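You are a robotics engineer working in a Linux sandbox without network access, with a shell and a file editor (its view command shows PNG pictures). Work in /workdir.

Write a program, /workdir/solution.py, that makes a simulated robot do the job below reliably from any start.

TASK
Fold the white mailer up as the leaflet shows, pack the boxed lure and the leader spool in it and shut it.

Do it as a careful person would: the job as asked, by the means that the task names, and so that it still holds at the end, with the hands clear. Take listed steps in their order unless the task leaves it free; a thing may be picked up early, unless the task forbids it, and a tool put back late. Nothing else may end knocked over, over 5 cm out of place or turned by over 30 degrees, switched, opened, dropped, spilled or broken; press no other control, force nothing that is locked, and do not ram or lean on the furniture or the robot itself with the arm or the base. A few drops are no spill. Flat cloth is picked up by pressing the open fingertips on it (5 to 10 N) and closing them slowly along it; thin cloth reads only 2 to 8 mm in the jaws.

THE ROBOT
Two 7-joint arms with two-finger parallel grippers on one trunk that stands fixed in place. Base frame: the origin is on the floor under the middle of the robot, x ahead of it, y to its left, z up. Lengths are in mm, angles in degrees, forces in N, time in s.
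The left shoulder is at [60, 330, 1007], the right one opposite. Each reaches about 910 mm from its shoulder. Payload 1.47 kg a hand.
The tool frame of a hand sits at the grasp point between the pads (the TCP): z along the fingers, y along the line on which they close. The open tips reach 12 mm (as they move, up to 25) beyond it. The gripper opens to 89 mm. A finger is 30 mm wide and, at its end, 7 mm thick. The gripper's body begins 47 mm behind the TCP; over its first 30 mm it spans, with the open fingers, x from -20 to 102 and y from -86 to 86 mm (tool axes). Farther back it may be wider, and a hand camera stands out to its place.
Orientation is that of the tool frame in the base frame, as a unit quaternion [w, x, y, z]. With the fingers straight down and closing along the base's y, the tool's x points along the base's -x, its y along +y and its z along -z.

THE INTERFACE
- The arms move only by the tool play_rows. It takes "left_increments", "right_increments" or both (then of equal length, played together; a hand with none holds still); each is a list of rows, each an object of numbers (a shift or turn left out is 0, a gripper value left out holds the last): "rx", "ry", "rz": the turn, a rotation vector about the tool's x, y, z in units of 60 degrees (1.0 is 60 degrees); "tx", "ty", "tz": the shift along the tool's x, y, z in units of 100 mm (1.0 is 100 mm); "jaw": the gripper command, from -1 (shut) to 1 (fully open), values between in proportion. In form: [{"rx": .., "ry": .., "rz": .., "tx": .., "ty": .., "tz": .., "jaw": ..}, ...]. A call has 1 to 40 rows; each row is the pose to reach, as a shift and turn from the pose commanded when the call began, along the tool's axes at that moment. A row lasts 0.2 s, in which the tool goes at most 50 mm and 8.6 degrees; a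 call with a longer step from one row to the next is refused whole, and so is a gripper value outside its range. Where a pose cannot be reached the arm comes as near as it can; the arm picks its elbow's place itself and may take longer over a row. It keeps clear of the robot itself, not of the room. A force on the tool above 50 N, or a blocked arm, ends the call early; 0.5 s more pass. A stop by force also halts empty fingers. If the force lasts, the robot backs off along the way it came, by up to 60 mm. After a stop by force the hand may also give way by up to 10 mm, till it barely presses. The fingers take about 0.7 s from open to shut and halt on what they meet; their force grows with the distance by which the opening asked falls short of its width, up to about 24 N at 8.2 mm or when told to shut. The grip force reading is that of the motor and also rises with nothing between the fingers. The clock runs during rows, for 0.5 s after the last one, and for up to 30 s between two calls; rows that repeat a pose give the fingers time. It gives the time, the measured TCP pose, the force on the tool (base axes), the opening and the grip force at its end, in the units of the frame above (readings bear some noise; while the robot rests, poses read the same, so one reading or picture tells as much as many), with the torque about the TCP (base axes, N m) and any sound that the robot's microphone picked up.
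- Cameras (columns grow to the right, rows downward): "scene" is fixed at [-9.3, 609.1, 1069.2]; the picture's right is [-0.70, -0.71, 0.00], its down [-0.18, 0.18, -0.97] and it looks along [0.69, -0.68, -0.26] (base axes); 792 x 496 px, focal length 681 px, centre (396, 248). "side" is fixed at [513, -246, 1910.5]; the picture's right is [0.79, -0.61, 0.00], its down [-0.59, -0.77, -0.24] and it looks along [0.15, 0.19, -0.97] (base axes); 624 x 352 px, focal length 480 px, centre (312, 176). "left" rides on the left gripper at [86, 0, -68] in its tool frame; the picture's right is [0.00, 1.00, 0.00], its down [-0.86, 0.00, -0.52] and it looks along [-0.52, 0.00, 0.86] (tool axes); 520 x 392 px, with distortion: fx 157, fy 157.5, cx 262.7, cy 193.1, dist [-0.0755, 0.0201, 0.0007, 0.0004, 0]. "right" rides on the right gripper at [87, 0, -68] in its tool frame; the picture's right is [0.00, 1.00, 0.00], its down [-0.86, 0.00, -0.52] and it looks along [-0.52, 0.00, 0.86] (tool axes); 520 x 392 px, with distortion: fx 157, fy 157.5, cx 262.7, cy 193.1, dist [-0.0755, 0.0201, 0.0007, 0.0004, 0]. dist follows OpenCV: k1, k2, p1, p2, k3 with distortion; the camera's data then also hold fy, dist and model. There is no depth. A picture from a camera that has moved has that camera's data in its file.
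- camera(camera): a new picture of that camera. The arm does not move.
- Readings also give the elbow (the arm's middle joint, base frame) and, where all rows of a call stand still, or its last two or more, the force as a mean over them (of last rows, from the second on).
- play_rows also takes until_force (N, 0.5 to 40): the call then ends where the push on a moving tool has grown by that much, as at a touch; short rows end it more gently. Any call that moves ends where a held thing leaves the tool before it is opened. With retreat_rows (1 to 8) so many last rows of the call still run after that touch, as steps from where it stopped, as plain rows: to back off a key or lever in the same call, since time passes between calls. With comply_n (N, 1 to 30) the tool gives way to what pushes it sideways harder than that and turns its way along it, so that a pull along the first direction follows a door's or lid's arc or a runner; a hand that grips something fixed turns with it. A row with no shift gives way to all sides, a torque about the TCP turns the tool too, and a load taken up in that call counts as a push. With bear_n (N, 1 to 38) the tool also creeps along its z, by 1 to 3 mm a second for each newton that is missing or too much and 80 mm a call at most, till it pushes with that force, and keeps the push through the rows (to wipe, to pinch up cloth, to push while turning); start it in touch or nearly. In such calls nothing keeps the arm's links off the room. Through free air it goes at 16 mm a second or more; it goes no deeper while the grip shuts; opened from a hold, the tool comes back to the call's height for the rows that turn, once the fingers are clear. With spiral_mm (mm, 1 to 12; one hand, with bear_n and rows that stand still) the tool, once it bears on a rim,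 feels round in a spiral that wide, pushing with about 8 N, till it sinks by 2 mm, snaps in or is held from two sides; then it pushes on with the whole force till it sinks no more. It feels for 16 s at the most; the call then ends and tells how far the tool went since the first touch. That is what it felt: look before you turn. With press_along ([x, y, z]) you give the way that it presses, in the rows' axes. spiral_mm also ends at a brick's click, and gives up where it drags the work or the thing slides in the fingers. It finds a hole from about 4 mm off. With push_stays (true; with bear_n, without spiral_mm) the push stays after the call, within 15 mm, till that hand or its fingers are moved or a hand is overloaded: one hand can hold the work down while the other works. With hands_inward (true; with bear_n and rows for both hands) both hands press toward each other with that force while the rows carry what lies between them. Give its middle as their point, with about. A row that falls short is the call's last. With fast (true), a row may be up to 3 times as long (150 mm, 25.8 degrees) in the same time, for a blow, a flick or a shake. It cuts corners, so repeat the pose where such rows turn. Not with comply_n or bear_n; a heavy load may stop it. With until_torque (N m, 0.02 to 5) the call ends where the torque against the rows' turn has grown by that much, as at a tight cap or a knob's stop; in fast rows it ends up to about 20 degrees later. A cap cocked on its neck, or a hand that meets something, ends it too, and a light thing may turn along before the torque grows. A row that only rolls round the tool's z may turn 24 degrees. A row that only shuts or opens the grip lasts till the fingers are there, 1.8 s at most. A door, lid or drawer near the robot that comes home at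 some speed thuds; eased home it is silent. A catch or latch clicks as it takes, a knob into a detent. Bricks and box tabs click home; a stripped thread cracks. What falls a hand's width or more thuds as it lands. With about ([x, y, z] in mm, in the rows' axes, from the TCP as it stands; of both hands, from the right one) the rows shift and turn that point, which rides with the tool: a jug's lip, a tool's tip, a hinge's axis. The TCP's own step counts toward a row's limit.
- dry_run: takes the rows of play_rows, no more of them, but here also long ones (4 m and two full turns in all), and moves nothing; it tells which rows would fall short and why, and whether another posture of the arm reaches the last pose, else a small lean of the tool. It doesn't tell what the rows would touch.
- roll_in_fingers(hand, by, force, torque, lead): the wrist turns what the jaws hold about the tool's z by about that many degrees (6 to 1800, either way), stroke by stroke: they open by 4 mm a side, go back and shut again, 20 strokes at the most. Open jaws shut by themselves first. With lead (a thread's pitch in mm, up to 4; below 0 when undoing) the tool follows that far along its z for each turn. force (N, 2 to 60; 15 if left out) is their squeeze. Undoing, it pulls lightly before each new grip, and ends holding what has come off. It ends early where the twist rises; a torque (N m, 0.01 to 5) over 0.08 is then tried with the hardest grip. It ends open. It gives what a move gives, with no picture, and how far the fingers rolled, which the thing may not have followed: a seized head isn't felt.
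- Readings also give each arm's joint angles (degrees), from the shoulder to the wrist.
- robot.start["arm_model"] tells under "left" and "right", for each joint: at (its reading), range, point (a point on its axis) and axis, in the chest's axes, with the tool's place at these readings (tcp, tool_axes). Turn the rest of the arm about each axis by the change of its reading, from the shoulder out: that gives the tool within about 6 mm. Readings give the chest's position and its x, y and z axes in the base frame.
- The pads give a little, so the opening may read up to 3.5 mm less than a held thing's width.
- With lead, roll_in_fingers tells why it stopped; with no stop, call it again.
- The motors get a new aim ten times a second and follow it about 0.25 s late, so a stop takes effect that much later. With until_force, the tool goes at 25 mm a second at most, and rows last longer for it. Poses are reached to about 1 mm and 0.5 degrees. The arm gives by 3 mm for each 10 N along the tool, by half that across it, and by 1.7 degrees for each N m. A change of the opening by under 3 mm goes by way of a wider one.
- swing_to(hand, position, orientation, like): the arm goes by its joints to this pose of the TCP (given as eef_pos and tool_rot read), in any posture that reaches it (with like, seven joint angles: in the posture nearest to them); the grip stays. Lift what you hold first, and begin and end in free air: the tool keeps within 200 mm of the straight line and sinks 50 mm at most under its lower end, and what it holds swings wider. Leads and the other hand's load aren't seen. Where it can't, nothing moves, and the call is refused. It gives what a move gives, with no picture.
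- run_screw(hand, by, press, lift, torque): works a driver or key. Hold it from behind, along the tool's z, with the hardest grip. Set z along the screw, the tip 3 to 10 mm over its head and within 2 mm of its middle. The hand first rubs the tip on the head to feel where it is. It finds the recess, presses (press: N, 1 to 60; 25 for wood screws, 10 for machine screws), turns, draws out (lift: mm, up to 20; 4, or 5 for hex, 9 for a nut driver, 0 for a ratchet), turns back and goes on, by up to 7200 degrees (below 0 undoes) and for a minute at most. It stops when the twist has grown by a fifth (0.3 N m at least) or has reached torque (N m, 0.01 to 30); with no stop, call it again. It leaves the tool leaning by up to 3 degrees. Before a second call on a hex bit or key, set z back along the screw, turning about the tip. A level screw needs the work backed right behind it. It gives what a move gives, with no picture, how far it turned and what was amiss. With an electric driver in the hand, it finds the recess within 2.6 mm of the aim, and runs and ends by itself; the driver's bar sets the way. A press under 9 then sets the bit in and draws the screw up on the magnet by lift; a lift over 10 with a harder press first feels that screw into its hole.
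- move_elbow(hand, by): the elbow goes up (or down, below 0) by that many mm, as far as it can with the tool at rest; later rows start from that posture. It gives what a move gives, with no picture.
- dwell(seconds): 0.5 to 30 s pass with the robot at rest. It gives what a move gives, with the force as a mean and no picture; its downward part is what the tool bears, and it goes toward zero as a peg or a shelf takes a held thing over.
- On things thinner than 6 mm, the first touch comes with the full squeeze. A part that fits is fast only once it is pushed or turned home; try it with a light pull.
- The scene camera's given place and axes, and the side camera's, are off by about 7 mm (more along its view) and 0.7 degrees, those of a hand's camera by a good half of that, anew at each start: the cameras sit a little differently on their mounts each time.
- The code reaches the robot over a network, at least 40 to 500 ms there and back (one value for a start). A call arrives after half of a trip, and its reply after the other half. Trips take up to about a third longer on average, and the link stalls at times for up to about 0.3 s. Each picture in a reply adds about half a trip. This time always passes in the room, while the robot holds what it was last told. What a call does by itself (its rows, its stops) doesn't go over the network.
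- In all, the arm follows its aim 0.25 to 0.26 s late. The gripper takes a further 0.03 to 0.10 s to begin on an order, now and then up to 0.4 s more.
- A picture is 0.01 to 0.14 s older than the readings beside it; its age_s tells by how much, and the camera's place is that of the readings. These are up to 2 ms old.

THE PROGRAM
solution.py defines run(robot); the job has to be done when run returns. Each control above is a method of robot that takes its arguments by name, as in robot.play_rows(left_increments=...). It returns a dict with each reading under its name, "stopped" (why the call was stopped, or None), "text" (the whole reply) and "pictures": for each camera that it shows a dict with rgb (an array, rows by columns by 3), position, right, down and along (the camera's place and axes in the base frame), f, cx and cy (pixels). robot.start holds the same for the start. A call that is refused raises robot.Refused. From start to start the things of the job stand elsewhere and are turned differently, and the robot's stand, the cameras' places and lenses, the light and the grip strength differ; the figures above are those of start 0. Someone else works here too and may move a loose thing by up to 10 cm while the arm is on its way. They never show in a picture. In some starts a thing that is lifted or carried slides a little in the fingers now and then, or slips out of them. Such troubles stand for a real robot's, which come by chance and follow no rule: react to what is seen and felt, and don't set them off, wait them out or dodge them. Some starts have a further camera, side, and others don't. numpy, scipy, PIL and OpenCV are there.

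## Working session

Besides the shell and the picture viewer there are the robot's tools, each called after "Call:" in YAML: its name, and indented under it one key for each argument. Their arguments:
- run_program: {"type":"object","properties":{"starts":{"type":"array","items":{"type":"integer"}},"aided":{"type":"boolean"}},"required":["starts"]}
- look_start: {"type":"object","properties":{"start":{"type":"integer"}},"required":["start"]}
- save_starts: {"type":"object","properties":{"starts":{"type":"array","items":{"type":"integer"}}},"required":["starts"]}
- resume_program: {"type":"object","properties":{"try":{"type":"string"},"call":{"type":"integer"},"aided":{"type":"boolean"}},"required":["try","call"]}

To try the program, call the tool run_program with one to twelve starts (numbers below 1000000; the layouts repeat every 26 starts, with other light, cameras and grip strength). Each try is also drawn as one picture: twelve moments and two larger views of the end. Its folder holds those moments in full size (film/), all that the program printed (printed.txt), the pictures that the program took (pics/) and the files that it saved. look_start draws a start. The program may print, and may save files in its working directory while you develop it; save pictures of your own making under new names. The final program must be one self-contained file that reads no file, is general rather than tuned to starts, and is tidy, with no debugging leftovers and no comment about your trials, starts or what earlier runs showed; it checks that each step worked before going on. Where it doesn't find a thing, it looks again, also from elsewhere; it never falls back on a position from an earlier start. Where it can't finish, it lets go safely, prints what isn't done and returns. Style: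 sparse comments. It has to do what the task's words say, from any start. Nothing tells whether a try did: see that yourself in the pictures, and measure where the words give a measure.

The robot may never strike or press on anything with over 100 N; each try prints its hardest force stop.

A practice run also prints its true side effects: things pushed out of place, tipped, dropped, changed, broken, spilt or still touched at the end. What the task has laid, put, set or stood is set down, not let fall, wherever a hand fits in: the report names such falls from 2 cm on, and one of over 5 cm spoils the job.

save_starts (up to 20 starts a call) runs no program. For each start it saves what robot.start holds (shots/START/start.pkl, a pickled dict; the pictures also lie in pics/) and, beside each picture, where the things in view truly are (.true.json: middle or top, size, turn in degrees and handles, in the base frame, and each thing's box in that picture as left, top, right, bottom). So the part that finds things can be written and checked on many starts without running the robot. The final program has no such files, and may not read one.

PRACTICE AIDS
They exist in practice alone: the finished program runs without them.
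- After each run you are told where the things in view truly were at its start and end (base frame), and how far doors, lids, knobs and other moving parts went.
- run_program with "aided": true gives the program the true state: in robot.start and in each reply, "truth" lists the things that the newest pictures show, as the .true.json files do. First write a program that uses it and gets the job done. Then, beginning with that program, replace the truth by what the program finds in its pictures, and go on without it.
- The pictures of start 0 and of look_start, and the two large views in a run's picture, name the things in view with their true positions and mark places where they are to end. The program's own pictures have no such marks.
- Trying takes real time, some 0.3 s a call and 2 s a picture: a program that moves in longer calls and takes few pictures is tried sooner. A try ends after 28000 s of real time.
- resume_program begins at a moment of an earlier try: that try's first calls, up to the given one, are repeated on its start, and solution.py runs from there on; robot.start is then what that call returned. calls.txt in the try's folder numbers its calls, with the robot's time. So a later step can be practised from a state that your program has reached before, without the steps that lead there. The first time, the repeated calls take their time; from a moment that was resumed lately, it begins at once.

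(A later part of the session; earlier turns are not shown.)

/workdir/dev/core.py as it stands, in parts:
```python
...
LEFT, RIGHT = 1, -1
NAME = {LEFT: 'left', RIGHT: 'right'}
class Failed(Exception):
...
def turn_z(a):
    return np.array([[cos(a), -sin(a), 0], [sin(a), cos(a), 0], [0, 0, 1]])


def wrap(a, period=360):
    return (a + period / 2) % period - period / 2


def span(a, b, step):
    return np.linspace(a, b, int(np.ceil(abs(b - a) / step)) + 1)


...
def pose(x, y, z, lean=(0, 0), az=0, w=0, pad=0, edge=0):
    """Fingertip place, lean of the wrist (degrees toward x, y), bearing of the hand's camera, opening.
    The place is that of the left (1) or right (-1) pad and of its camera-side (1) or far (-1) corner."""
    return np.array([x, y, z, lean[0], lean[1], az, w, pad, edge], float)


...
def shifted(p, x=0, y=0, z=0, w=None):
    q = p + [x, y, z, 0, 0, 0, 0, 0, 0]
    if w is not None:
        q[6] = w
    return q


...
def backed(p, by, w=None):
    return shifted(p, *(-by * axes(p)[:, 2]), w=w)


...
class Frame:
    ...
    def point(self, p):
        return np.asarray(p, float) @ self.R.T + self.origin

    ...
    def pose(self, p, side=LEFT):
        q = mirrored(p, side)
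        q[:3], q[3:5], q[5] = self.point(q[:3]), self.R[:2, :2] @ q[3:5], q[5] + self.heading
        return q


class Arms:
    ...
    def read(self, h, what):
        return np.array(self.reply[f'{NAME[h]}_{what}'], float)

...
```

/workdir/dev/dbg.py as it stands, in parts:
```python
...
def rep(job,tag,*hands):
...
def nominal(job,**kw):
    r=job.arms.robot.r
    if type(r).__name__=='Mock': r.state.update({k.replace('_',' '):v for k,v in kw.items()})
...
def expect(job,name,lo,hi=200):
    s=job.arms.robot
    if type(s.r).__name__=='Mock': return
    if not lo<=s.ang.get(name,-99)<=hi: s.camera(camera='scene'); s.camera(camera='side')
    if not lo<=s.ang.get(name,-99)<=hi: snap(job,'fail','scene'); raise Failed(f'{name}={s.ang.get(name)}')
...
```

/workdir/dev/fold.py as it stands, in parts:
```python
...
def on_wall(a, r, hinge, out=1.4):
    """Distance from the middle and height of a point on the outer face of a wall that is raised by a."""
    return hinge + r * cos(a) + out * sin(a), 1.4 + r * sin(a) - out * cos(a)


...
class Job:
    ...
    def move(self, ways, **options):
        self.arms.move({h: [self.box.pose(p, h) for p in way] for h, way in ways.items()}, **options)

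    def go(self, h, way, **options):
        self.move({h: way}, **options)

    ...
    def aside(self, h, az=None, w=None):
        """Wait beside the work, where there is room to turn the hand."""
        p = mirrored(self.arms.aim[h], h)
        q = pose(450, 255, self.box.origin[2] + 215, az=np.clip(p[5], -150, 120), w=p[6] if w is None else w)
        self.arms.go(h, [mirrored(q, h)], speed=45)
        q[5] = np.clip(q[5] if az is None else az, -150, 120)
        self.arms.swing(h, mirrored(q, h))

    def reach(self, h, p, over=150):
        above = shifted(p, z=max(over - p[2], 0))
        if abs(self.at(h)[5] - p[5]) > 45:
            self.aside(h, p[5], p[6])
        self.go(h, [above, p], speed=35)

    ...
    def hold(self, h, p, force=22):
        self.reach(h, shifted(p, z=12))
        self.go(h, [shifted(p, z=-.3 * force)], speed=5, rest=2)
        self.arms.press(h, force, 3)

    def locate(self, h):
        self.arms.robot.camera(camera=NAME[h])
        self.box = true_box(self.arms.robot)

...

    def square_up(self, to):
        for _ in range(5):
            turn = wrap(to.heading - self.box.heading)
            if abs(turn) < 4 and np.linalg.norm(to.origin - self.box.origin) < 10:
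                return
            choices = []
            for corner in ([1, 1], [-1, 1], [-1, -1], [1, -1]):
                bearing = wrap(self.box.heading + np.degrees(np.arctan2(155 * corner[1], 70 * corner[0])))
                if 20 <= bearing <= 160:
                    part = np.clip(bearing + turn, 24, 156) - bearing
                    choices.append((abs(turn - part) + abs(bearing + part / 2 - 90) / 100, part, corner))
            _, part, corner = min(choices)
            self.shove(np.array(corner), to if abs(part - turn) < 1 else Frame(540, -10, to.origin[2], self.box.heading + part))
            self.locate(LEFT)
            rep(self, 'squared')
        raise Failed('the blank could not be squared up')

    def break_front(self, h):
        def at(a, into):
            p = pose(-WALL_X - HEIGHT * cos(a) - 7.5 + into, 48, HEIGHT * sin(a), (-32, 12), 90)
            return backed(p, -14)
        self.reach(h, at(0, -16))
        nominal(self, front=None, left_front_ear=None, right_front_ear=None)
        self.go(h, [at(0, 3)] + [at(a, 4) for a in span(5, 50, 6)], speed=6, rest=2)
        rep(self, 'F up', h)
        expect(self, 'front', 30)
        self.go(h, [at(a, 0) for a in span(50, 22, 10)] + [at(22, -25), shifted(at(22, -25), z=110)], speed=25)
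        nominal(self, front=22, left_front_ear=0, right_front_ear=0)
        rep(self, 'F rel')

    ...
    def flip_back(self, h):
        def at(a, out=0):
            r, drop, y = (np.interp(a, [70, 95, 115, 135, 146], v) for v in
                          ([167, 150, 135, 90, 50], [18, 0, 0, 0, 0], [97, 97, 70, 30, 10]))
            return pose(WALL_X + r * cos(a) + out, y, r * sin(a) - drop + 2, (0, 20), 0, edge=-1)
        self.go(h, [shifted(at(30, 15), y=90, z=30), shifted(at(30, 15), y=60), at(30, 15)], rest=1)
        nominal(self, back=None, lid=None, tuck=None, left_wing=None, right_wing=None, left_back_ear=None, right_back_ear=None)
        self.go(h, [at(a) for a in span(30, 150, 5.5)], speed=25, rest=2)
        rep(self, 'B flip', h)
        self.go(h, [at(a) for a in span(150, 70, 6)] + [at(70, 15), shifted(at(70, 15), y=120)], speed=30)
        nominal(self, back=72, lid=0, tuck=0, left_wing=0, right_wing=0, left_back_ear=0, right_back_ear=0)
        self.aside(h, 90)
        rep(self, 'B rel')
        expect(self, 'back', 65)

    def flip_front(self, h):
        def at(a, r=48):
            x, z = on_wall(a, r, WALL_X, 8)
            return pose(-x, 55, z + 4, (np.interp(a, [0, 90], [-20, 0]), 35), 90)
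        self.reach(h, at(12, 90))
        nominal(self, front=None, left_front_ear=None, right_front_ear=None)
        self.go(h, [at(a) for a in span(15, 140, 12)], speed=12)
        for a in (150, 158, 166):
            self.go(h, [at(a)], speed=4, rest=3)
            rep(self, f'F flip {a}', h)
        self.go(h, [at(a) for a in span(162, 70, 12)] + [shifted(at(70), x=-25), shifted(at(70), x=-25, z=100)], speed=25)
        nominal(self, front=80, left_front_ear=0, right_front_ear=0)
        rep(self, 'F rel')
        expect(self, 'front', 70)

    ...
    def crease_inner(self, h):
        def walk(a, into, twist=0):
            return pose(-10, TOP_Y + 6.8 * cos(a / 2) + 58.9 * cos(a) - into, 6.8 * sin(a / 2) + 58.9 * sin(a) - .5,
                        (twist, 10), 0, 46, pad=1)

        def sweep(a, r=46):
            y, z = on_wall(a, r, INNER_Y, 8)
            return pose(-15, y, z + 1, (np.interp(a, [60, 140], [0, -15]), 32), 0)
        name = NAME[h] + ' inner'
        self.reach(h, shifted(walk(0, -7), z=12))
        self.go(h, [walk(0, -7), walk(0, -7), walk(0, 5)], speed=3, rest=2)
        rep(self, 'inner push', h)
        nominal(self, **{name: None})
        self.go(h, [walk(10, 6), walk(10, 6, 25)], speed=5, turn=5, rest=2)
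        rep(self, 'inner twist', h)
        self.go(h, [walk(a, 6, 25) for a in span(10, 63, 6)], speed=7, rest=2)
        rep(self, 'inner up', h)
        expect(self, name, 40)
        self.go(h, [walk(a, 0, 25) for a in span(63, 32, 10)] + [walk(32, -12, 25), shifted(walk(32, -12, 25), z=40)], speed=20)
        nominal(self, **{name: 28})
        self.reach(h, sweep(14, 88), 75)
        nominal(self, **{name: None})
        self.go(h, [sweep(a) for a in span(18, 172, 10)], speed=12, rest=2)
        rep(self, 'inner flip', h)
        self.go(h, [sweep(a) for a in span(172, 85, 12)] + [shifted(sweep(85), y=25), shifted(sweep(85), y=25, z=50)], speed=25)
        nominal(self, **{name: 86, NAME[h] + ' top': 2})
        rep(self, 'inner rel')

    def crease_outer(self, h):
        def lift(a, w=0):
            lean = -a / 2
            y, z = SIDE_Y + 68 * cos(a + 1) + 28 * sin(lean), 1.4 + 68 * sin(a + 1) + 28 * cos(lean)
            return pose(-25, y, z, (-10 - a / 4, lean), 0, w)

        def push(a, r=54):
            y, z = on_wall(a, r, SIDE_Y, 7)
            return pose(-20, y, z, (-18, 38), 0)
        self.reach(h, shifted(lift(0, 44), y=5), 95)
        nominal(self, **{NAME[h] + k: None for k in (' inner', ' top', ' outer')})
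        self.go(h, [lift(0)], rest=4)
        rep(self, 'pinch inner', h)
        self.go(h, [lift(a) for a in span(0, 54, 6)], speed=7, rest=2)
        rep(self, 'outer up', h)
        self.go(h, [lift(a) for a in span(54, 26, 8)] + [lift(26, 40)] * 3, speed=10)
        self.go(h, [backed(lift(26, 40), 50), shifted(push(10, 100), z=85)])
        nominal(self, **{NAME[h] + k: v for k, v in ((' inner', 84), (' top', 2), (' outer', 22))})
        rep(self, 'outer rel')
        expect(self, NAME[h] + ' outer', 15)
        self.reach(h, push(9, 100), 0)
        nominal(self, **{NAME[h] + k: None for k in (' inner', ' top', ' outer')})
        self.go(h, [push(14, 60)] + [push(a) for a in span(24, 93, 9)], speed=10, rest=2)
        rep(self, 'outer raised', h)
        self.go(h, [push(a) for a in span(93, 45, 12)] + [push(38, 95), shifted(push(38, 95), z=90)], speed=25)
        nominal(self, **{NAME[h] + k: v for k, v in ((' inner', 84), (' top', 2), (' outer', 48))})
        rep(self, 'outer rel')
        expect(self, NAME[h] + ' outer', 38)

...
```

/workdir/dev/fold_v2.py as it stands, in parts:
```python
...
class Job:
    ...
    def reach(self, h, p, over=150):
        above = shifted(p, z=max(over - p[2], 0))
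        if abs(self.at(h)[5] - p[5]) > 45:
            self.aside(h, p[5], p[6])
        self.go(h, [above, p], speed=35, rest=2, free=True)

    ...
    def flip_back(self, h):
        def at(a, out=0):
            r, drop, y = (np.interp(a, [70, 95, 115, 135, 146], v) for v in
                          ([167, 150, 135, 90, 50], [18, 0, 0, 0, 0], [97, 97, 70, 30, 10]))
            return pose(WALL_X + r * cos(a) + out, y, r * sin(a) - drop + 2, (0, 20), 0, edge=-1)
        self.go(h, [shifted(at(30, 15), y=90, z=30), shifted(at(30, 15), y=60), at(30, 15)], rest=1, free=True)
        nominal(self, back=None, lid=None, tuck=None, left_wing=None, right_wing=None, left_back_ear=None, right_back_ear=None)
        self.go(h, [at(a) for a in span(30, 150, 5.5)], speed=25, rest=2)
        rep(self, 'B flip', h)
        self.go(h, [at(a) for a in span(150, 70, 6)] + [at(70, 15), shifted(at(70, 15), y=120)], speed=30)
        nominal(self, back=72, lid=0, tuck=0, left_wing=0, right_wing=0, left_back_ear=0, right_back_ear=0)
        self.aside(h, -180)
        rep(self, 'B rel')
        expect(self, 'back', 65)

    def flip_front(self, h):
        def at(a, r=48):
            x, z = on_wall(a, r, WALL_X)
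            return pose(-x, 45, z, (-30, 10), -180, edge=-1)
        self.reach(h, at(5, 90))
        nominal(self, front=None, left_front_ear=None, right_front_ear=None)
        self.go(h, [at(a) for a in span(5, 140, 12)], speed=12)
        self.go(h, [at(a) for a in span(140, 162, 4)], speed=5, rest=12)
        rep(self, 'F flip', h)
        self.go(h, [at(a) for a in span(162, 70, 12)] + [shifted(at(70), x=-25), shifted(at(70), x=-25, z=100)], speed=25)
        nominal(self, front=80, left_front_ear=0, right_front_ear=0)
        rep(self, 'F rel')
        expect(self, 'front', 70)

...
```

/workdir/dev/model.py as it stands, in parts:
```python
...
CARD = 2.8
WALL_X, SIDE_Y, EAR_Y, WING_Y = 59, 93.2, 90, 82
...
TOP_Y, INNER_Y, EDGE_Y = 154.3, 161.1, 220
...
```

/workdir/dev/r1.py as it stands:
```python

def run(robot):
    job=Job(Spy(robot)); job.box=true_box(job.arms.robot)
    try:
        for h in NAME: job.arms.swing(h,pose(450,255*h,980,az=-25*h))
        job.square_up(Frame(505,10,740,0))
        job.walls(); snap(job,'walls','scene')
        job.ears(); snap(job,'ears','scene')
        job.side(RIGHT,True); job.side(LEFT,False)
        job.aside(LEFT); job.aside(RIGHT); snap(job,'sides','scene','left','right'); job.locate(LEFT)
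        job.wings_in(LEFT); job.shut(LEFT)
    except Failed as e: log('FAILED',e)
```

```bash
cd /workdir/dev; python3 - <<'E'
import re
s=open('fold.py').read(); v2=open('fold_v2.py').read().replace(', free=True','')
def r(a,b):
    global s
    assert a in s,a; s=s.replace(a,b)
def get(t,name): return re.search(r'    def %s\(.*?(?=\n    def |\Z)'%name,t,re.S)
def sub(name,new):
    global s
    m=get(s,name); s=s[:m.start()]+new.strip('\n')+'\n'+s[m.end():]
sub('break_front',get(v2,'break_front').group(0).replace("rep(self, 'F up', h)","rep(self, 'F up', h)\n        expect(self, 'front', 30)"))
sub('flip_front',get(v2,'flip_front').group(0).replace("""        self.go(h, [at(a) for a in span(140, 162, 4)], speed=5, rest=12)
        rep(self, 'F flip', h)
""","""        for a in (150, 158, 166):
            self.go(h, [at(a)], speed=4, rest=3)
            rep(self, f'F flip {a}', h)
"""))
r("        self.aside(h, 90)\n        self.hold(-h, pose(-5, 10","        self.aside(h, -180)\n        self.hold(-h, pose(-5, 10"); r("        self.aside(h, 90)\n        rep(self, 'B rel')","        self.aside(h, -180)\n        rep(self, 'B rel')")
sub('shove','''
    def slide(self, shift, turn):
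        """Both hands press on the flat blank and draw it along the table."""
        start = self.box.point([15, 0, CARD])

        def at(h, f, z):
            a = turn * (f - .5)
            return pose(*(start + f * shift + turn_z(a) @ [0, 112 * h, z]), turn_z(a)[:2, :2] @ [-10, 0], a, edge=-1)
        arms = self.arms
        arms.move({h: [at(h, 0, 70), at(h, 0, 10)] for h in NAME}, speed=40)
        arms.move({h: [at(h, 0, -3)] for h in NAME}, speed=5, rest=1)
        arms.move({h: [at(h, f, -3) for f in np.linspace(0, 1, 9)[1:]] for h in NAME}, speed=12, rest=1)
        rep(self, 'slid', LEFT, RIGHT)
        arms.move({h: [at(h, 1, 10), at(h, 1, 90)] for h in NAME}, speed=40)
''')
sub('square_up','''
    def square_up(self, to):
        """The fingertips slip on the card, so each stroke goes farther than the blank has to."""
        for _ in range(14):
            turn = wrap(to.heading - self.box.heading)
            if abs(turn) < 3 and np.all(np.abs(to.origin - self.box.origin) < [7, 15, 1]):
                return
            goal = np.array([565, -10, to.origin[2]]) if abs(turn) > 45 else to.point([15, 0, 0])
            shift = goal - self.box.point([15, 0, 0])
            self.slide(np.clip(1.6 * shift, [-110, -90, 0], [60, 90, 0]), np.clip(1.8 * turn, -90, 90))
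            nominal(self, box=to)
            self.locate(LEFT)
            rep(self, 'squared')
        raise Failed('the blank could not be squared up')
''')
r('''            y, z = on_wall(a, r, INNER_Y, 8)
            return pose(-15, y, z + 1, (np.interp(a, [60, 140], [0, -15]), 32), 0)''','''            y, z = on_wall(a, r, INNER_Y)
            return pose(0, y, z + np.interp(a, [110, 172], [2, 9]), (0, 25), 90, edge=-1)''')
r('''            y, z = on_wall(a, r, SIDE_Y, 7)
            return pose(-20, y, z, (-18, 38), 0)''','''            return pose(0, *on_wall(a, r, SIDE_Y), (0, 35), 90, edge=-1)''')
r("if abs(self.at(h)[5] - p[5]) > 45:","if abs(self.at(h)[5] - p[5]) > 100:")
r("self.reach(h, sweep(14, 88), 75)","self.reach(h, sweep(14, 88), 95)")
r('''        self.go(h, [backed(lift(26, 40), 50), shifted(push(10, 100), z=85)])''','''        self.go(h, [backed(lift(26, 40), 50), shifted(lift(0), y=30, z=85)])''')
r("self.reach(h, push(9, 100), 0)","self.reach(h, push(10, 100), 110)")
open('fold.py','w').write(s)
E
./mk fold.py shut.py r1.py; python3 mock.py "(505,10,740,0)" | grep -v 'tip-r.*tip-r.*tip-r\|grip\|tip-l.e=[12]'
```

```text
F up: l.sing=9 l.cam-table=-23 l.link-table=-16 l.body-table=-3
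F rel: l.sing=9
B push: l.stretch=42
hold: r.link-table=11
B flip: r.link-table=11
B rel: r.link-table=11
F flip 150: l.sing=5 HANDS=25
F flip 158: l.sing=6 HANDS=26
F flip 166: l.sing=6 HANDS=27
F rel: l.sing=5 HANDS=25
pinch F: r.cam-F=2
hold B: l.stretch=42
side 90: r.j7=-13 r.tip-rfe=0
down: r.tip-rfe=-1 r.link-rfe=-1
side rel: r.link-rfe=1
inner up: l.body-lw=1
inner flip: l.body-lw=2
pinch inner: l.cam-lw=5
outer up: l.cam-lw=4
side 90: l.j7=-15 HANDS=21
down: l.tip-lbe=-1
T broken: r.stretch=36
lid rel: r.tip-ro=2 r.tip-ri=3 HANDS=29
rows 1940
```

Call:
run_program:
  starts: [23,20]
  aided: true

```text
start 23: the program ran to its end; ended at 230 s after 98 calls; force stops 0; side effects: mailer front is still touched; mailer right inner is still touched; picture: runs/034_start23/film.png
truly, at the start (base frame, mm): white mailer middle [572.0, 48.0, 741.0], turned -94.0 degrees; boxed lure middle [781.0, 262.0, 749.0], turned 99.0 degrees; white mailer inside top [576.0, 47.0, 743.0], turned -94.0 degrees; leader spool middle [652.0, -338.0, 748.0], turned 86.0 degrees; white mailer right inner wall middle [557.0, -143.0, 741.0], turned to 0.0 degrees (shut 90.0, open 0.0); white mailer right wall top middle [559.0, -110.0, 741.0], turned to 0.0 degrees (shut 90.0, open 0.0); white mailer right outer wall middle [562.0, -76.0, 741.0], turned to -0.0 degrees (shut 90.0, open 0.0); white mailer right back ear middle [651.0, -75.0, 741.0], turned to 0.0 degrees (shut 90.0, open 0.0); white mailer right front ear middle [475.0, -61.0, 741.0], turned to -0.0 degrees (shut 90.0, open 0.0); white mailer right lid wing middle [741.0, -70.0, 741.0], turned to 0.0 degrees (shut 90.0, open 0.0); white mailer back wall middle [661.0, 41.0, 741.0], turned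 to -0.0 degrees (shut 90.0, open 0.0); white mailer front wall middle [483.0, 55.0, 741.0], turned to 0.0 degrees (shut 90.0, open 0.0); white mailer lid middle [749.0, 34.0, 741.0], turned to -0.0 degrees (shut 90.0, open 0.0)
truly, at the end (base frame, mm): white mailer middle [602.0, 14.0, 741.0], turned -89.0 degrees; boxed lure middle [781.0, 262.0, 749.0], turned 99.0 degrees; white mailer inside top [606.0, 14.0, 743.0], turned -89.0 degrees; leader spool middle [652.0, -338.0, 748.0], turned 86.0 degrees; white mailer front wall middle [543.0, 13.0, 772.0], turned to 89.9 degrees (shut 90.0, open 0.0); white mailer right inner wall middle [604.0, -159.0, 773.0], turned to 20.0 degrees (shut 90.0, open 0.0); white mailer left front ear middle [568.0, 109.0, 771.0], turned to 77.0 degrees (shut 90.0, open 0.0); white mailer right wall top middle [604.0, -143.0, 744.0], turned to 42.2 degrees (shut 90.0, open 0.0); white mailer right outer wall middle [604.0, -110.0, 741.0], turned to -0.0 degrees (shut 90.0, open 0.0); white mailer right front ear middle [570.0, -82.0, 771.0], turned to 78.1 degrees (shut 90.0, open 0.0); white mailer right back ear middle [651.0, -84.0, 778.0], turned to 70.9 degrees (shut 90.0, open 0.0); white mailer left outer wall middle [601.0, 138.0, 742.0], turned to 0.1 degrees (shut 90.0, open 0.0); white mailer left back ear middle [649.0, 113.0, 778.0], turned to 71.1 degrees (shut 90.0, open 0.0); white mailer right lid wing middle [706.0, -90.0, 853.0], turned to 0.0 degrees (shut 90.0, open 0.0); white mailer back wall middle [674.0, 15.0, 770.0], turned to 66.3 degrees (shut 90.0, open 0.0); white mailer left wall top middle [600.0, 172.0, 742.0], turned to 0.0 degrees (shut 90.0, open 0.0)
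truly, parts that move: white mailer right inner wall turns from 90 (shut) to 0 (open) degrees: 0 at the start, 0 to 20 on the way, 20 at the end; white mailer right wall top turns from 90 (shut) to 0 (open) degrees: 0 at the start, -0.7 to 42.2 on the way, 42.2 at the end; white mailer right outer wall turns from 90 (shut) to 0 (open) degrees: -0 at the start, -0 to 1.4 on the way, -0 at the end; white mailer right back ear turns from 90 (shut) to 0 (open) degrees: 0 at the start, -7.2 to 136.9 on the way, 70.9 at the end; white mailer right front ear turns from 90 (shut) to 0 (open) degrees: -0 at the start, -50.7 to 150.3 on the way, 78.1 at the end; white mailer right lid wing turns from 90 (shut) to 0 (open) degrees: 0 at the start, 0 to 0 on the way, 0 at the end; white mailer back wall turns from 90 (shut) to 0 (open) degrees: -0 at the start, -0 to 140.6 on the way, 66.3 at the end; white mailer front wall turns from 90 (shut) to 0 (open) degrees: 0 at the start, 0 to 153 on the way, 89.9 at the end

start 20: the program ran to its end; ended at 316 s after 126 calls; force stops 0; side effects: mailer front is still touched; mailer right inner is still touched; picture: runs/034_start20/film.png
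truly, at the start (base frame, mm): white mailer middle [611.0, -12.0, 741.0], turned 61.0 degrees; boxed lure middle [760.0, 393.0, 749.0], turned -82.0 degrees; white mailer inside top [608.0, -10.0, 743.0], turned 61.0 degrees; leader spool middle [702.0, -333.0, 748.0], turned 72.0 degrees
truly, at the end (base frame, mm): white mailer middle [600.0, 13.0, 741.0], turned -90.0 degrees; boxed lure middle [760.0, 393.0, 749.0], turned -82.0 degrees; white mailer inside top [604.0, 13.0, 743.0], turned -90.0 degrees; leader spool middle [702.0, -333.0, 748.0], turned 72.0 degrees; white mailer front wall middle [541.0, 12.0, 772.0], turned to 89.7 degrees (shut 90.0, open 0.0); white mailer right inner wall middle [601.0, -160.0, 773.0], turned to 18.3 degrees (shut 90.0, open 0.0); white mailer left front ear middle [566.0, 108.0, 771.0], turned to 77.6 degrees (shut 90.0, open 0.0); white mailer right wall top middle [601.0, -144.0, 744.0], turned to 44.7 degrees (shut 90.0, open 0.0); white mailer right outer wall middle [601.0, -111.0, 741.0], turned to -0.0 degrees (shut 90.0, open 0.0); white mailer right front ear middle [567.0, -83.0, 771.0], turned to 76.6 degrees (shut 90.0, open 0.0); white mailer right back ear middle [648.0, -85.0, 778.0], turned to 72.0 degrees (shut 90.0, open 0.0); white mailer left outer wall middle [599.0, 137.0, 742.0], turned to 0.1 degrees (shut 90.0, open 0.0); white mailer left back ear middle [647.0, 111.0, 778.0], turned to 72.1 degrees (shut 90.0, open 0.0); white mailer right lid wing middle [707.0, -91.0, 851.0], turned to 0.2 degrees (shut 90.0, open 0.0); white mailer back wall middle [671.0, 13.0, 770.0], turned to 66.6 degrees (shut 90.0, open 0.0); white mailer left wall top middle [599.0, 171.0, 742.0], turned to 0.3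 degrees (shut 90.0, open 0.0)
truly, parts that move: white mailer right lid wing turns from 90 (shut) to 0 (open) degrees: 0 at the start, 0 to 0.3 on the way, 0.2 at the end; white mailer tuck flap turns from 90 (shut) to 0 (open) degrees: -0 at the start, -0 to -0 on the way, 0 at the end; white mailer lid turns from 90 (shut) to 0 (open) degrees: -0 at the start, -0 to 10.6 on the way, 0.4 at the end; white mailer right back ear turns from 90 (shut) to 0 (open) degrees: 0 at the start, -7 to 137.5 on the way, 72 at the end; white mailer back wall turns from 90 (shut) to 0 (open) degrees: -0 at the start, -0 to 140.6 on the way, 66.6 at the end; white mailer right wall top turns from 90 (shut) to 0 (open) degrees: 0 at the start, -0.7 to 44.7 on the way, 44.7 at the end; white mailer right outer wall turns from 90 (shut) to 0 (open) degrees: -0 at the start, -0 to 1.1 on the way, -0 at the end; white mailer left lid wing turns from 90 (shut) to 0 (open) degrees: 0 at the start, -0.4 to 8.4 on the way, 1.3 at the end
```

```bash
cd /workdir; ./lg 100 23; ./lg 200 20 | grep slid | cut -d'w' -f3; ./lg 6 20
```

```text
== runs/034_start23
[5] slid: lF[0.9 3.1 6.9] w0 rF[ 0.9 -0.1  5.3] w0 M[500, 3, 741, 0, 0]
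[7] squared:
[15] hold: rF[-3.3 -1.7 21.2] w58
[17] F up: lF[-3.5  0.  -1.8] w0 F=46
[18] F rel: F=21
[22] B push: lF[ 8.   1.2 -0.3] w71
[23] B twist: lF[5.4 2.1 0.2] w71 B=2 L=2
[24] B up: lF[2.1 2.2 2.2] w70 B=58 L=17 lw=11
[25] B rel: B=22 L=5 lw=1
[32] hold: rF[-3.1 -1.  23.3] w72
[34] B flip: lF[ 3.2  3.  12.4] w0 rbe=-7 B=141 lbe=-7 M[498, 2, 741, 0, 0]
[37] B rel: rbe=-1 B=70 lbe=-1 M[494, 3, 742, 2, 0]
[47] hold: rF[-2.  -1.1 19.9] w52
[50] F flip 150: lF[-8.6  2.9  8.4] w0 rfe=-20 F=144 lfe=-20
[51] F flip 158: lF[-11.1   3.9  13.3] w0 rfe=-36 F=149 lfe=-36 M[496, 3, 741, 1, 0]
[52] F flip 166: lF[-13.7   5.9  24.9] w0 rfe=-51 F=153 lfe=-51
[53] F rel: rfe=-22 F=86 lfe=-22
[63] pinch F: rF[-2.1 -0.6 10.7] w3 B=68 F=90
[66] left back ear: lF[0.1 1.  0.5] w0 B=72 lbe=137
[67] ear rel: B=68 lbe=71
[69] left front ear: lF[1.1 0.9 0.3] w0 lfe=146
[70] ear rel: lfe=77
[76] pinch F: lF[-1.7  0.7 10. ] w3 B=67
[79] right back ear: rF[-0.5 -0.   0.6] w0 rbe=137 B=70
[80] ear rel: rbe=71 B=68
[82] right front ear: rF[ 0.9 -0.6  0.1] w0 rfe=150
[83] ear rel: rfe=78
[93] inner push: rF[-0.5 -5.8  2.8] w47 B=66 M[602, 12, 741, 0, 0]
[94] inner twist: rF[-0.5 -4.6  0.7] w47 ri=4 rt=4 M[602, 14, 741, 1, 0]
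[95] inner up: rF[-1.5 -3.8  3.5] w47 ri=20 rt=42
FAILED right inner=20.0
0 M[605, -43, 742, 116, 0]
0 M[592, -39, 741, 87, 0]
0 M[590, -38, 742, 57, 0]
0 M[559, -26, 741, 11, 0]
0 M[521, 0, 741, 6, 0]
0 M[507, 10, 741, 0, 0]
== runs/034_start20
[110] right front ear: rF[ 0.8 -0.6  0.4] w0 rfe=146
[111] ear rel: rfe=77
[121] inner push: rF[-0.3 -6.9  4.2] w47 B=67 M[599, 10, 741, 0, 0]
[122] inner twist: rF[ 0.3 -5.6  0.6] w47 rt=5 ri=5 M[600, 13, 741, 0, 0]
[123] inner up: rF[-1.2 -3.3  3.2] w46 rt=45 ri=18
FAILED right inner=18.3
```

```bash
cd /workdir/dev; ls -la; cat core.py model.py
```

```text
total 156
drwxr-xr-x 2 agent agent  4096 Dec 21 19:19 .
drwxr-xr-x 7 agent agent  4096 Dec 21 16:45 ..
-rw-r--r-- 1 agent agent  8292 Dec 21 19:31 core.py
-rw-r--r-- 1 agent agent  3732 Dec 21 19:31 dbg.py
-rw-r--r-- 1 agent agent  1043 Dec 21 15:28 e1.py
-rw-r--r-- 1 agent agent   770 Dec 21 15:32 e2.py
-rw-r--r-- 1 agent agent  1618 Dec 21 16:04 e3.py
-rw-r--r-- 1 agent agent  1100 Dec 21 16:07 e4.py
-rw-r--r-- 1 agent agent  1121 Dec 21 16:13 e5.py
-rw-r--r-- 1 agent agent  1726 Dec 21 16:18 e6.py
-rw-r--r-- 1 agent agent  2616 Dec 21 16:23 e7.py
-rw-r--r-- 1 agent agent   819 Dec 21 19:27 e8.py
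-rw-r--r-- 1 agent agent 15828 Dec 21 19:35 fold.py
-rw-r--r-- 1 agent agent 13737 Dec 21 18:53 fold_old.py
-rw-r--r-- 1 agent agent 15960 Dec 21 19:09 fold_v2.py
-rw-r--r-- 1 agent agent  2913 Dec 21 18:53 kin.py
-rw-r--r-- 1 agent agent  6766 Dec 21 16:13 lib0.py
-rwxr-xr-x 1 agent agent    79 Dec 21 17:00 mk
-rw-r--r-- 1 agent agent  6919 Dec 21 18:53 mock.py
-rw-r--r-- 1 agent agent  2564 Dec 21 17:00 model.py
-rw-r--r-- 1 agent agent   525 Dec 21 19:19 r1.py
-rw-r--r-- 1 agent agent   140 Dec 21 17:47 r2.py
-rw-r--r-- 1 agent agent  4495 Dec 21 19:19 shut.py
-rw-r--r-- 1 agent agent  3760 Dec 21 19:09 shut_v2.py
-rw-r--r-- 1 agent agent   886 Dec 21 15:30 vis0.py
import numpy as np
import cv2
from scipy.spatial.transform import Rotation as Rot

LEFT, RIGHT = 1, -1
NAME = {LEFT: 'left', RIGHT: 'right'}


class Failed(Exception):
    pass


def sin(a):
    return np.sin(np.radians(a))


def cos(a):
    return np.cos(np.radians(a))


def turn_z(a):
    return np.array([[cos(a), -sin(a), 0], [sin(a), cos(a), 0], [0, 0, 1]])


def wrap(a, period=360):
    return (a + period / 2) % period - period / 2


def span(a, b, step):
    return np.linspace(a, b, int(np.ceil(abs(b - a) / step)) + 1)


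# ---------------------------------------------------------------- hand poses

def pose(x, y, z, lean=(0, 0), az=0, w=0, pad=0, edge=0):
    """Fingertip place, lean of the wrist (degrees toward x, y), bearing of the hand's camera, opening.
    The place is that of the left (1) or right (-1) pad and of its camera-side (1) or far (-1) corner."""
    return np.array([x, y, z, lean[0], lean[1], az, w, pad, edge], float)


def mirrored(p, side):
    return p * [1, side, 1, 1, side, side, 1, side, 1]


def shifted(p, x=0, y=0, z=0, w=None):
    q = p + [x, y, z, 0, 0, 0, 0, 0, 0]
    if w is not None:
        q[6] = w
    return q


def axes(p):
    lean = Rot.from_rotvec(np.radians([-p[4], p[3], 0])).as_matrix()
    return lean @ turn_z(p[5]) @ np.diag([1., -1, -1])


def turn_y(a):
    return np.array([[cos(a), 0, sin(a)], [0, 1, 0], [-sin(a), 0, cos(a)]])


def oriented(place, R, near, w=0, pad=0, edge=0):
    """The pose with these tool axes whose bearing is nearest to the given one."""
    up = -R[:, 2]
    lean = up[:2] / max(np.hypot(*up[:2]), 1e-9) * np.degrees(np.arccos(np.clip(up[2], -1, 1)))
    ahead = axes(pose(0, 0, 0, lean)).T @ R[:, 0]
    return pose(*place, lean, near + wrap(np.degrees(np.arctan2(-ahead[1], ahead[0])) - near), w, pad, edge)


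def backed(p, by, w=None):
    return shifted(p, *(-by * axes(p)[:, 2]), w=w)


def tip_offset(w, pad, edge):
    reach = np.interp(w, [0, 10, 20, 40, 60, 75, 89], [24.6, 25.2, 25.3, 24.3, 21.0, 17.3, 12.5])
    return np.array([15 * edge, -pad * w / 2, reach])


def tcp(p):
    R = axes(p)
    return p[:3] - R @ tip_offset(*p[6:]), R


def with_tip(p, pad, edge):
    q = shifted(p, *(axes(p) @ (tip_offset(p[6], pad, edge) - tip_offset(*p[6:]))))
    q[7:] = pad, edge
    return q


class Frame:
    def __init__(self, x, y, z, heading):
        self.origin, self.heading, self.R = np.array([x, y, z], float), heading, turn_z(heading)

    def point(self, p):
        return np.asarray(p, float) @ self.R.T + self.origin

    def local(self, p):
        return (np.asarray(p, float) - self.origin) @ self.R

    def pose(self, p, side=LEFT):
        q = mirrored(p, side)
        q[:3], q[3:5], q[5] = self.point(q[:3]), self.R[:2, :2] @ q[3:5], q[5] + self.heading
        return q


class Arms:
    def __init__(self, robot):
        self.robot, self.reply = robot, robot.start
        self.aim, self.sent, self.sounds = {}, {}, ''
        for h in NAME:
            az = self.measured(h, pose(0, 0, 0))[5]
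            x, y = self.read(h, 'eef_pos')[:2]
            roll = h * self.read(h, 'joint angles')[6] + np.degrees(np.arctan2(y - 330 * h, x - 60))
            self.aim[h] = pose(0, 0, 0, az=roll + wrap(az - roll), w=self.width(h))
            self.settle(h)

    def read(self, h, what):
        return np.array(self.reply[f'{NAME[h]}_{what}'], float)

    def width(self, h):
        return float(self.read(h, 'gripper_width'))

    def force(self, h):
        return self.read(h, 'mean force' if f'{NAME[h]}_mean force' in self.reply else 'contact_force')

    def measured(self, h, like):
        R = Rot.from_quat(np.roll(self.read(h, 'tool_rot'), -1)).as_matrix()
        return oriented(self.read(h, 'eef_pos') + R @ tip_offset(*like[6:]), R, *like[5:])

    def settle(self, h):
        """Take the measured pose of an unloaded hand as its commanded one."""
        self.aim[h] = self.measured(h, self.aim[h])
        self.sent[h] = tcp(self.aim[h])

    def steps(self, h, way, speed, turn):
        p, out = self.aim[h], []
        for q in way:
            p = with_tip(p, *q[7:])
            (a, Ra), (b, Rb) = tcp(p), tcp(q)
            angle = np.linalg.norm(q[3:5] - p[3:5]) + abs(q[5] - p[5])
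            n = max(np.linalg.norm(b - a) / speed, np.linalg.norm(q[:3] - p[:3]) / speed, angle / turn,
                    abs(q[6] - p[6]) / 22, 1)
            out += list(np.linspace(p, q, int(np.ceil(n - 1e-6)) + 1)[1:])
            p = q
        return out

    def play(self, plan, **options):
        for h, steps in plan.items():
            at, R0 = self.sent[h]
            rows = options[NAME[h] + '_increments'] = []
            for p in steps:
                t, R = tcp(p)
                values = [*(R0.T @ (t - at) / 100), *(Rot.from_matrix(R0.T @ R).as_rotvec(degrees=True) / 60),
                          np.clip(p[6] / 44.5 - 1, -1, 1)]
                rows.append(dict(zip(('tx', 'ty', 'tz', 'rx', 'ry', 'rz', 'jaw'), map(float, values))))
        self.reply = self.robot.play_rows(**options)
        self.sounds += str(self.reply.get('sound', ''))
        for h, steps in plan.items():
            self.aim[h], self.sent[h] = steps[-1], tcp(steps[-1])
        short = [k for k in self.reply if 'out of reach' in k]
        return self.reply['stopped'] or (short[0] + ': ' + str(self.reply[short[0]]) if short else None)

    def move(self, ways, speed=30, turn=8, rest=0):
        """Follow the ways of one or both hands. A call that ends early though nothing is in the way goes on."""
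        plan = {h: self.steps(h, way, speed, turn) for h, way in ways.items()}
        n = max(map(len, plan.values())) + rest
        plan = {h: s + s[-1:] * (n - len(s)) for h, s in plan.items()}
        lead = max(plan, key=lambda h: np.ptp(np.array(plan[h]), axis=0).sum())
        for _ in range(12):
            kept = dict(self.aim)
            why = self.play({h: s[:40] for h, s in plan.items()})
            if why:
                for h in NAME:
                    self.settle(h)
                if 'left the tool' not in why:
                    raise Failed(why)
                here = self.measured(lead, plan[lead][0])
                k = int(np.argmin([np.abs(p - here)[:6].sum() for p in plan[lead][:40]]))
                plan = {h: plan[h][k:] if h in plan else [kept[h]] * (len(plan[lead]) - k) for h in NAME}
                plan = {h: s[:1] + s for h, s in plan.items()}
                continue
            plan = {h: s[40:] for h, s in plan.items()}
            if not plan[lead]:
                break
        else:
            raise Failed('a move was stopped again and again')

    def swing(self, h, p):
        """Go by the joints into the arm's plain posture, elbow up."""
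        p = shifted(p, w=self.aim[h][6])
        at, R = tcp(p)
        out = np.degrees(np.arctan2(330 - h * at[1], at[0] - 60))
        self.reply = self.robot.swing_to(hand=NAME[h], position=at.tolist(),
                                         orientation=np.roll(Rot.from_matrix(R).as_quat(), 1).tolist(),
                                         like=[float(a) for a in (out, -12, 0, 130, 0, 60, h * p[5] + out)])
        self.aim[h], self.sent[h] = p, (at, R)
        if self.reply['stopped']:
            self.settle(h)
            raise Failed(self.reply['stopped'])

    def go(self, h, way, **options):
        self.move({h: way}, **options)

    def touch(self, ways, force, speed=4):
        """Follow the ways until the push has grown by the force; tells whether it did."""
        plan = {h: self.steps(h, way, speed, 8) for h, way in ways.items()}
        n = min(max(map(len, plan.values())), 40)
        why = self.play({h: (s + s[-1:] * n)[:n] for h, s in plan.items()}, until_force=force)
        if why:
            for h in ways:
                self.settle(h)
            if 'out of reach' in why:
                raise Failed(why)
        return bool(why)

    def press(self, h, force, rounds=2):
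        """Bear straight down with that force, and with none sideways."""
        for _ in range(rounds):
            error = self.force(h) - [0, 0, force]
            if np.linalg.norm(error) < 3:
                break
            self.go(h, [shifted(self.aim[h], *np.clip(error * [.22, .22, .33], -6, 6))], speed=4, rest=2)


# ---------------------------------------------------------------- the blank: x toward the lid, y to the left

CARD = 2.8
WALL_X, SIDE_Y, EAR_Y, WING_Y = 59, 93.2, 90, 82
HEIGHT, LID_X, TUCK_X = 61, 120, 234.3
TOP_Y, INNER_Y, EDGE_Y = 154.3, 161.1, 220


def blank_panels():
    """name: (parent, a point of its crease, the way from there outward, outline on the flat blank)"""
    def both(half):
        return half + [(x, -y) for x, y in half[::-1]]
    notch = [(-120 + 10.5 * sin(a), 10.5 * cos(a)) for a in (0, 30, 60, 85)]
    corner = [(269.5 + 20 * sin(a), 57.5 + 20 * cos(a)) for a in (0, 30, 60, 90)]
    panels = {
        'floor': (None, (0, 0), (1, 0), both([(-59, SIDE_Y), (59, SIDE_Y)])),
        'front': ('floor', (-WALL_X, 0), (-1, 0), both([(-59, 90), (-120, 90)] + notch)),
        'back': ('floor', (WALL_X, 0), (1, 0), both([(59, 90), (120, 90)])),
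        'lid': ('back', (LID_X, 0), (1, 0), both([(120, 82), (TUCK_X, 82)])),
        'tuck': ('lid', (TUCK_X, 0), (1, 0), both([(TUCK_X, 77.5)] + corner)),
    }
    ear = [(62, 90), (62, 144.5), (101.5, 144.5), (116, 121), (117, 90)]
    wing = [(124, 82)] + [(172 - 48 * cos(a), 82 + 52 * sin(a)) for a in (22, 45, 68, 90)] + [(210, 134), (227, 82)]
    inner = [(56.5, INNER_Y), (53, EDGE_Y), (42, EDGE_Y), (41, 222.5), (21, 222.5), (20, EDGE_Y)]
    for s, side in NAME.items():
        for name, parent, y, outline in (
                ('front ear', 'front', EAR_Y, [(-x, y) for x, y in ear]),
                ('back ear', 'back', EAR_Y, ear),
                ('wing', 'lid', WING_Y, wing),
                ('outer', 'floor', SIDE_Y, [(60, SIDE_Y), (60, TOP_Y), (-60, TOP_Y), (-60, SIDE_Y)]),
                ('top', side + ' outer', TOP_Y, [(56.5, TOP_Y), (56.5, INNER_Y), (-56.5, INNER_Y), (-56.5, TOP_Y)]),
                ('inner', side + ' top', INNER_Y, inner + [(-x, y) for x, y in inner[::-1]])):
            panels[f'{side} {name}'] = (parent, (0, s * y), (0, s), [(x, s * y) for x, y in outline])
    return panels


PANELS = blank_panels()


def folded(angles):
    """The turn and shift that take each panel from the flat blank to its place, for these crease angles."""
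    out = {}
    for name, (parent, at, way, _) in PANELS.items():
        if parent is None:
            out[name] = np.eye(3), np.zeros(3)
            continue
        R = cv2.Rodrigues(np.radians(angles.get(name, 0)) * np.array([way[1], -way[0], 0.]))[0]
        hinge = np.array([*at, CARD / 2])
        Rp, tp = out[parent]
        out[name] = Rp @ R, Rp @ (hinge - R @ hinge) + tp
    return out
```

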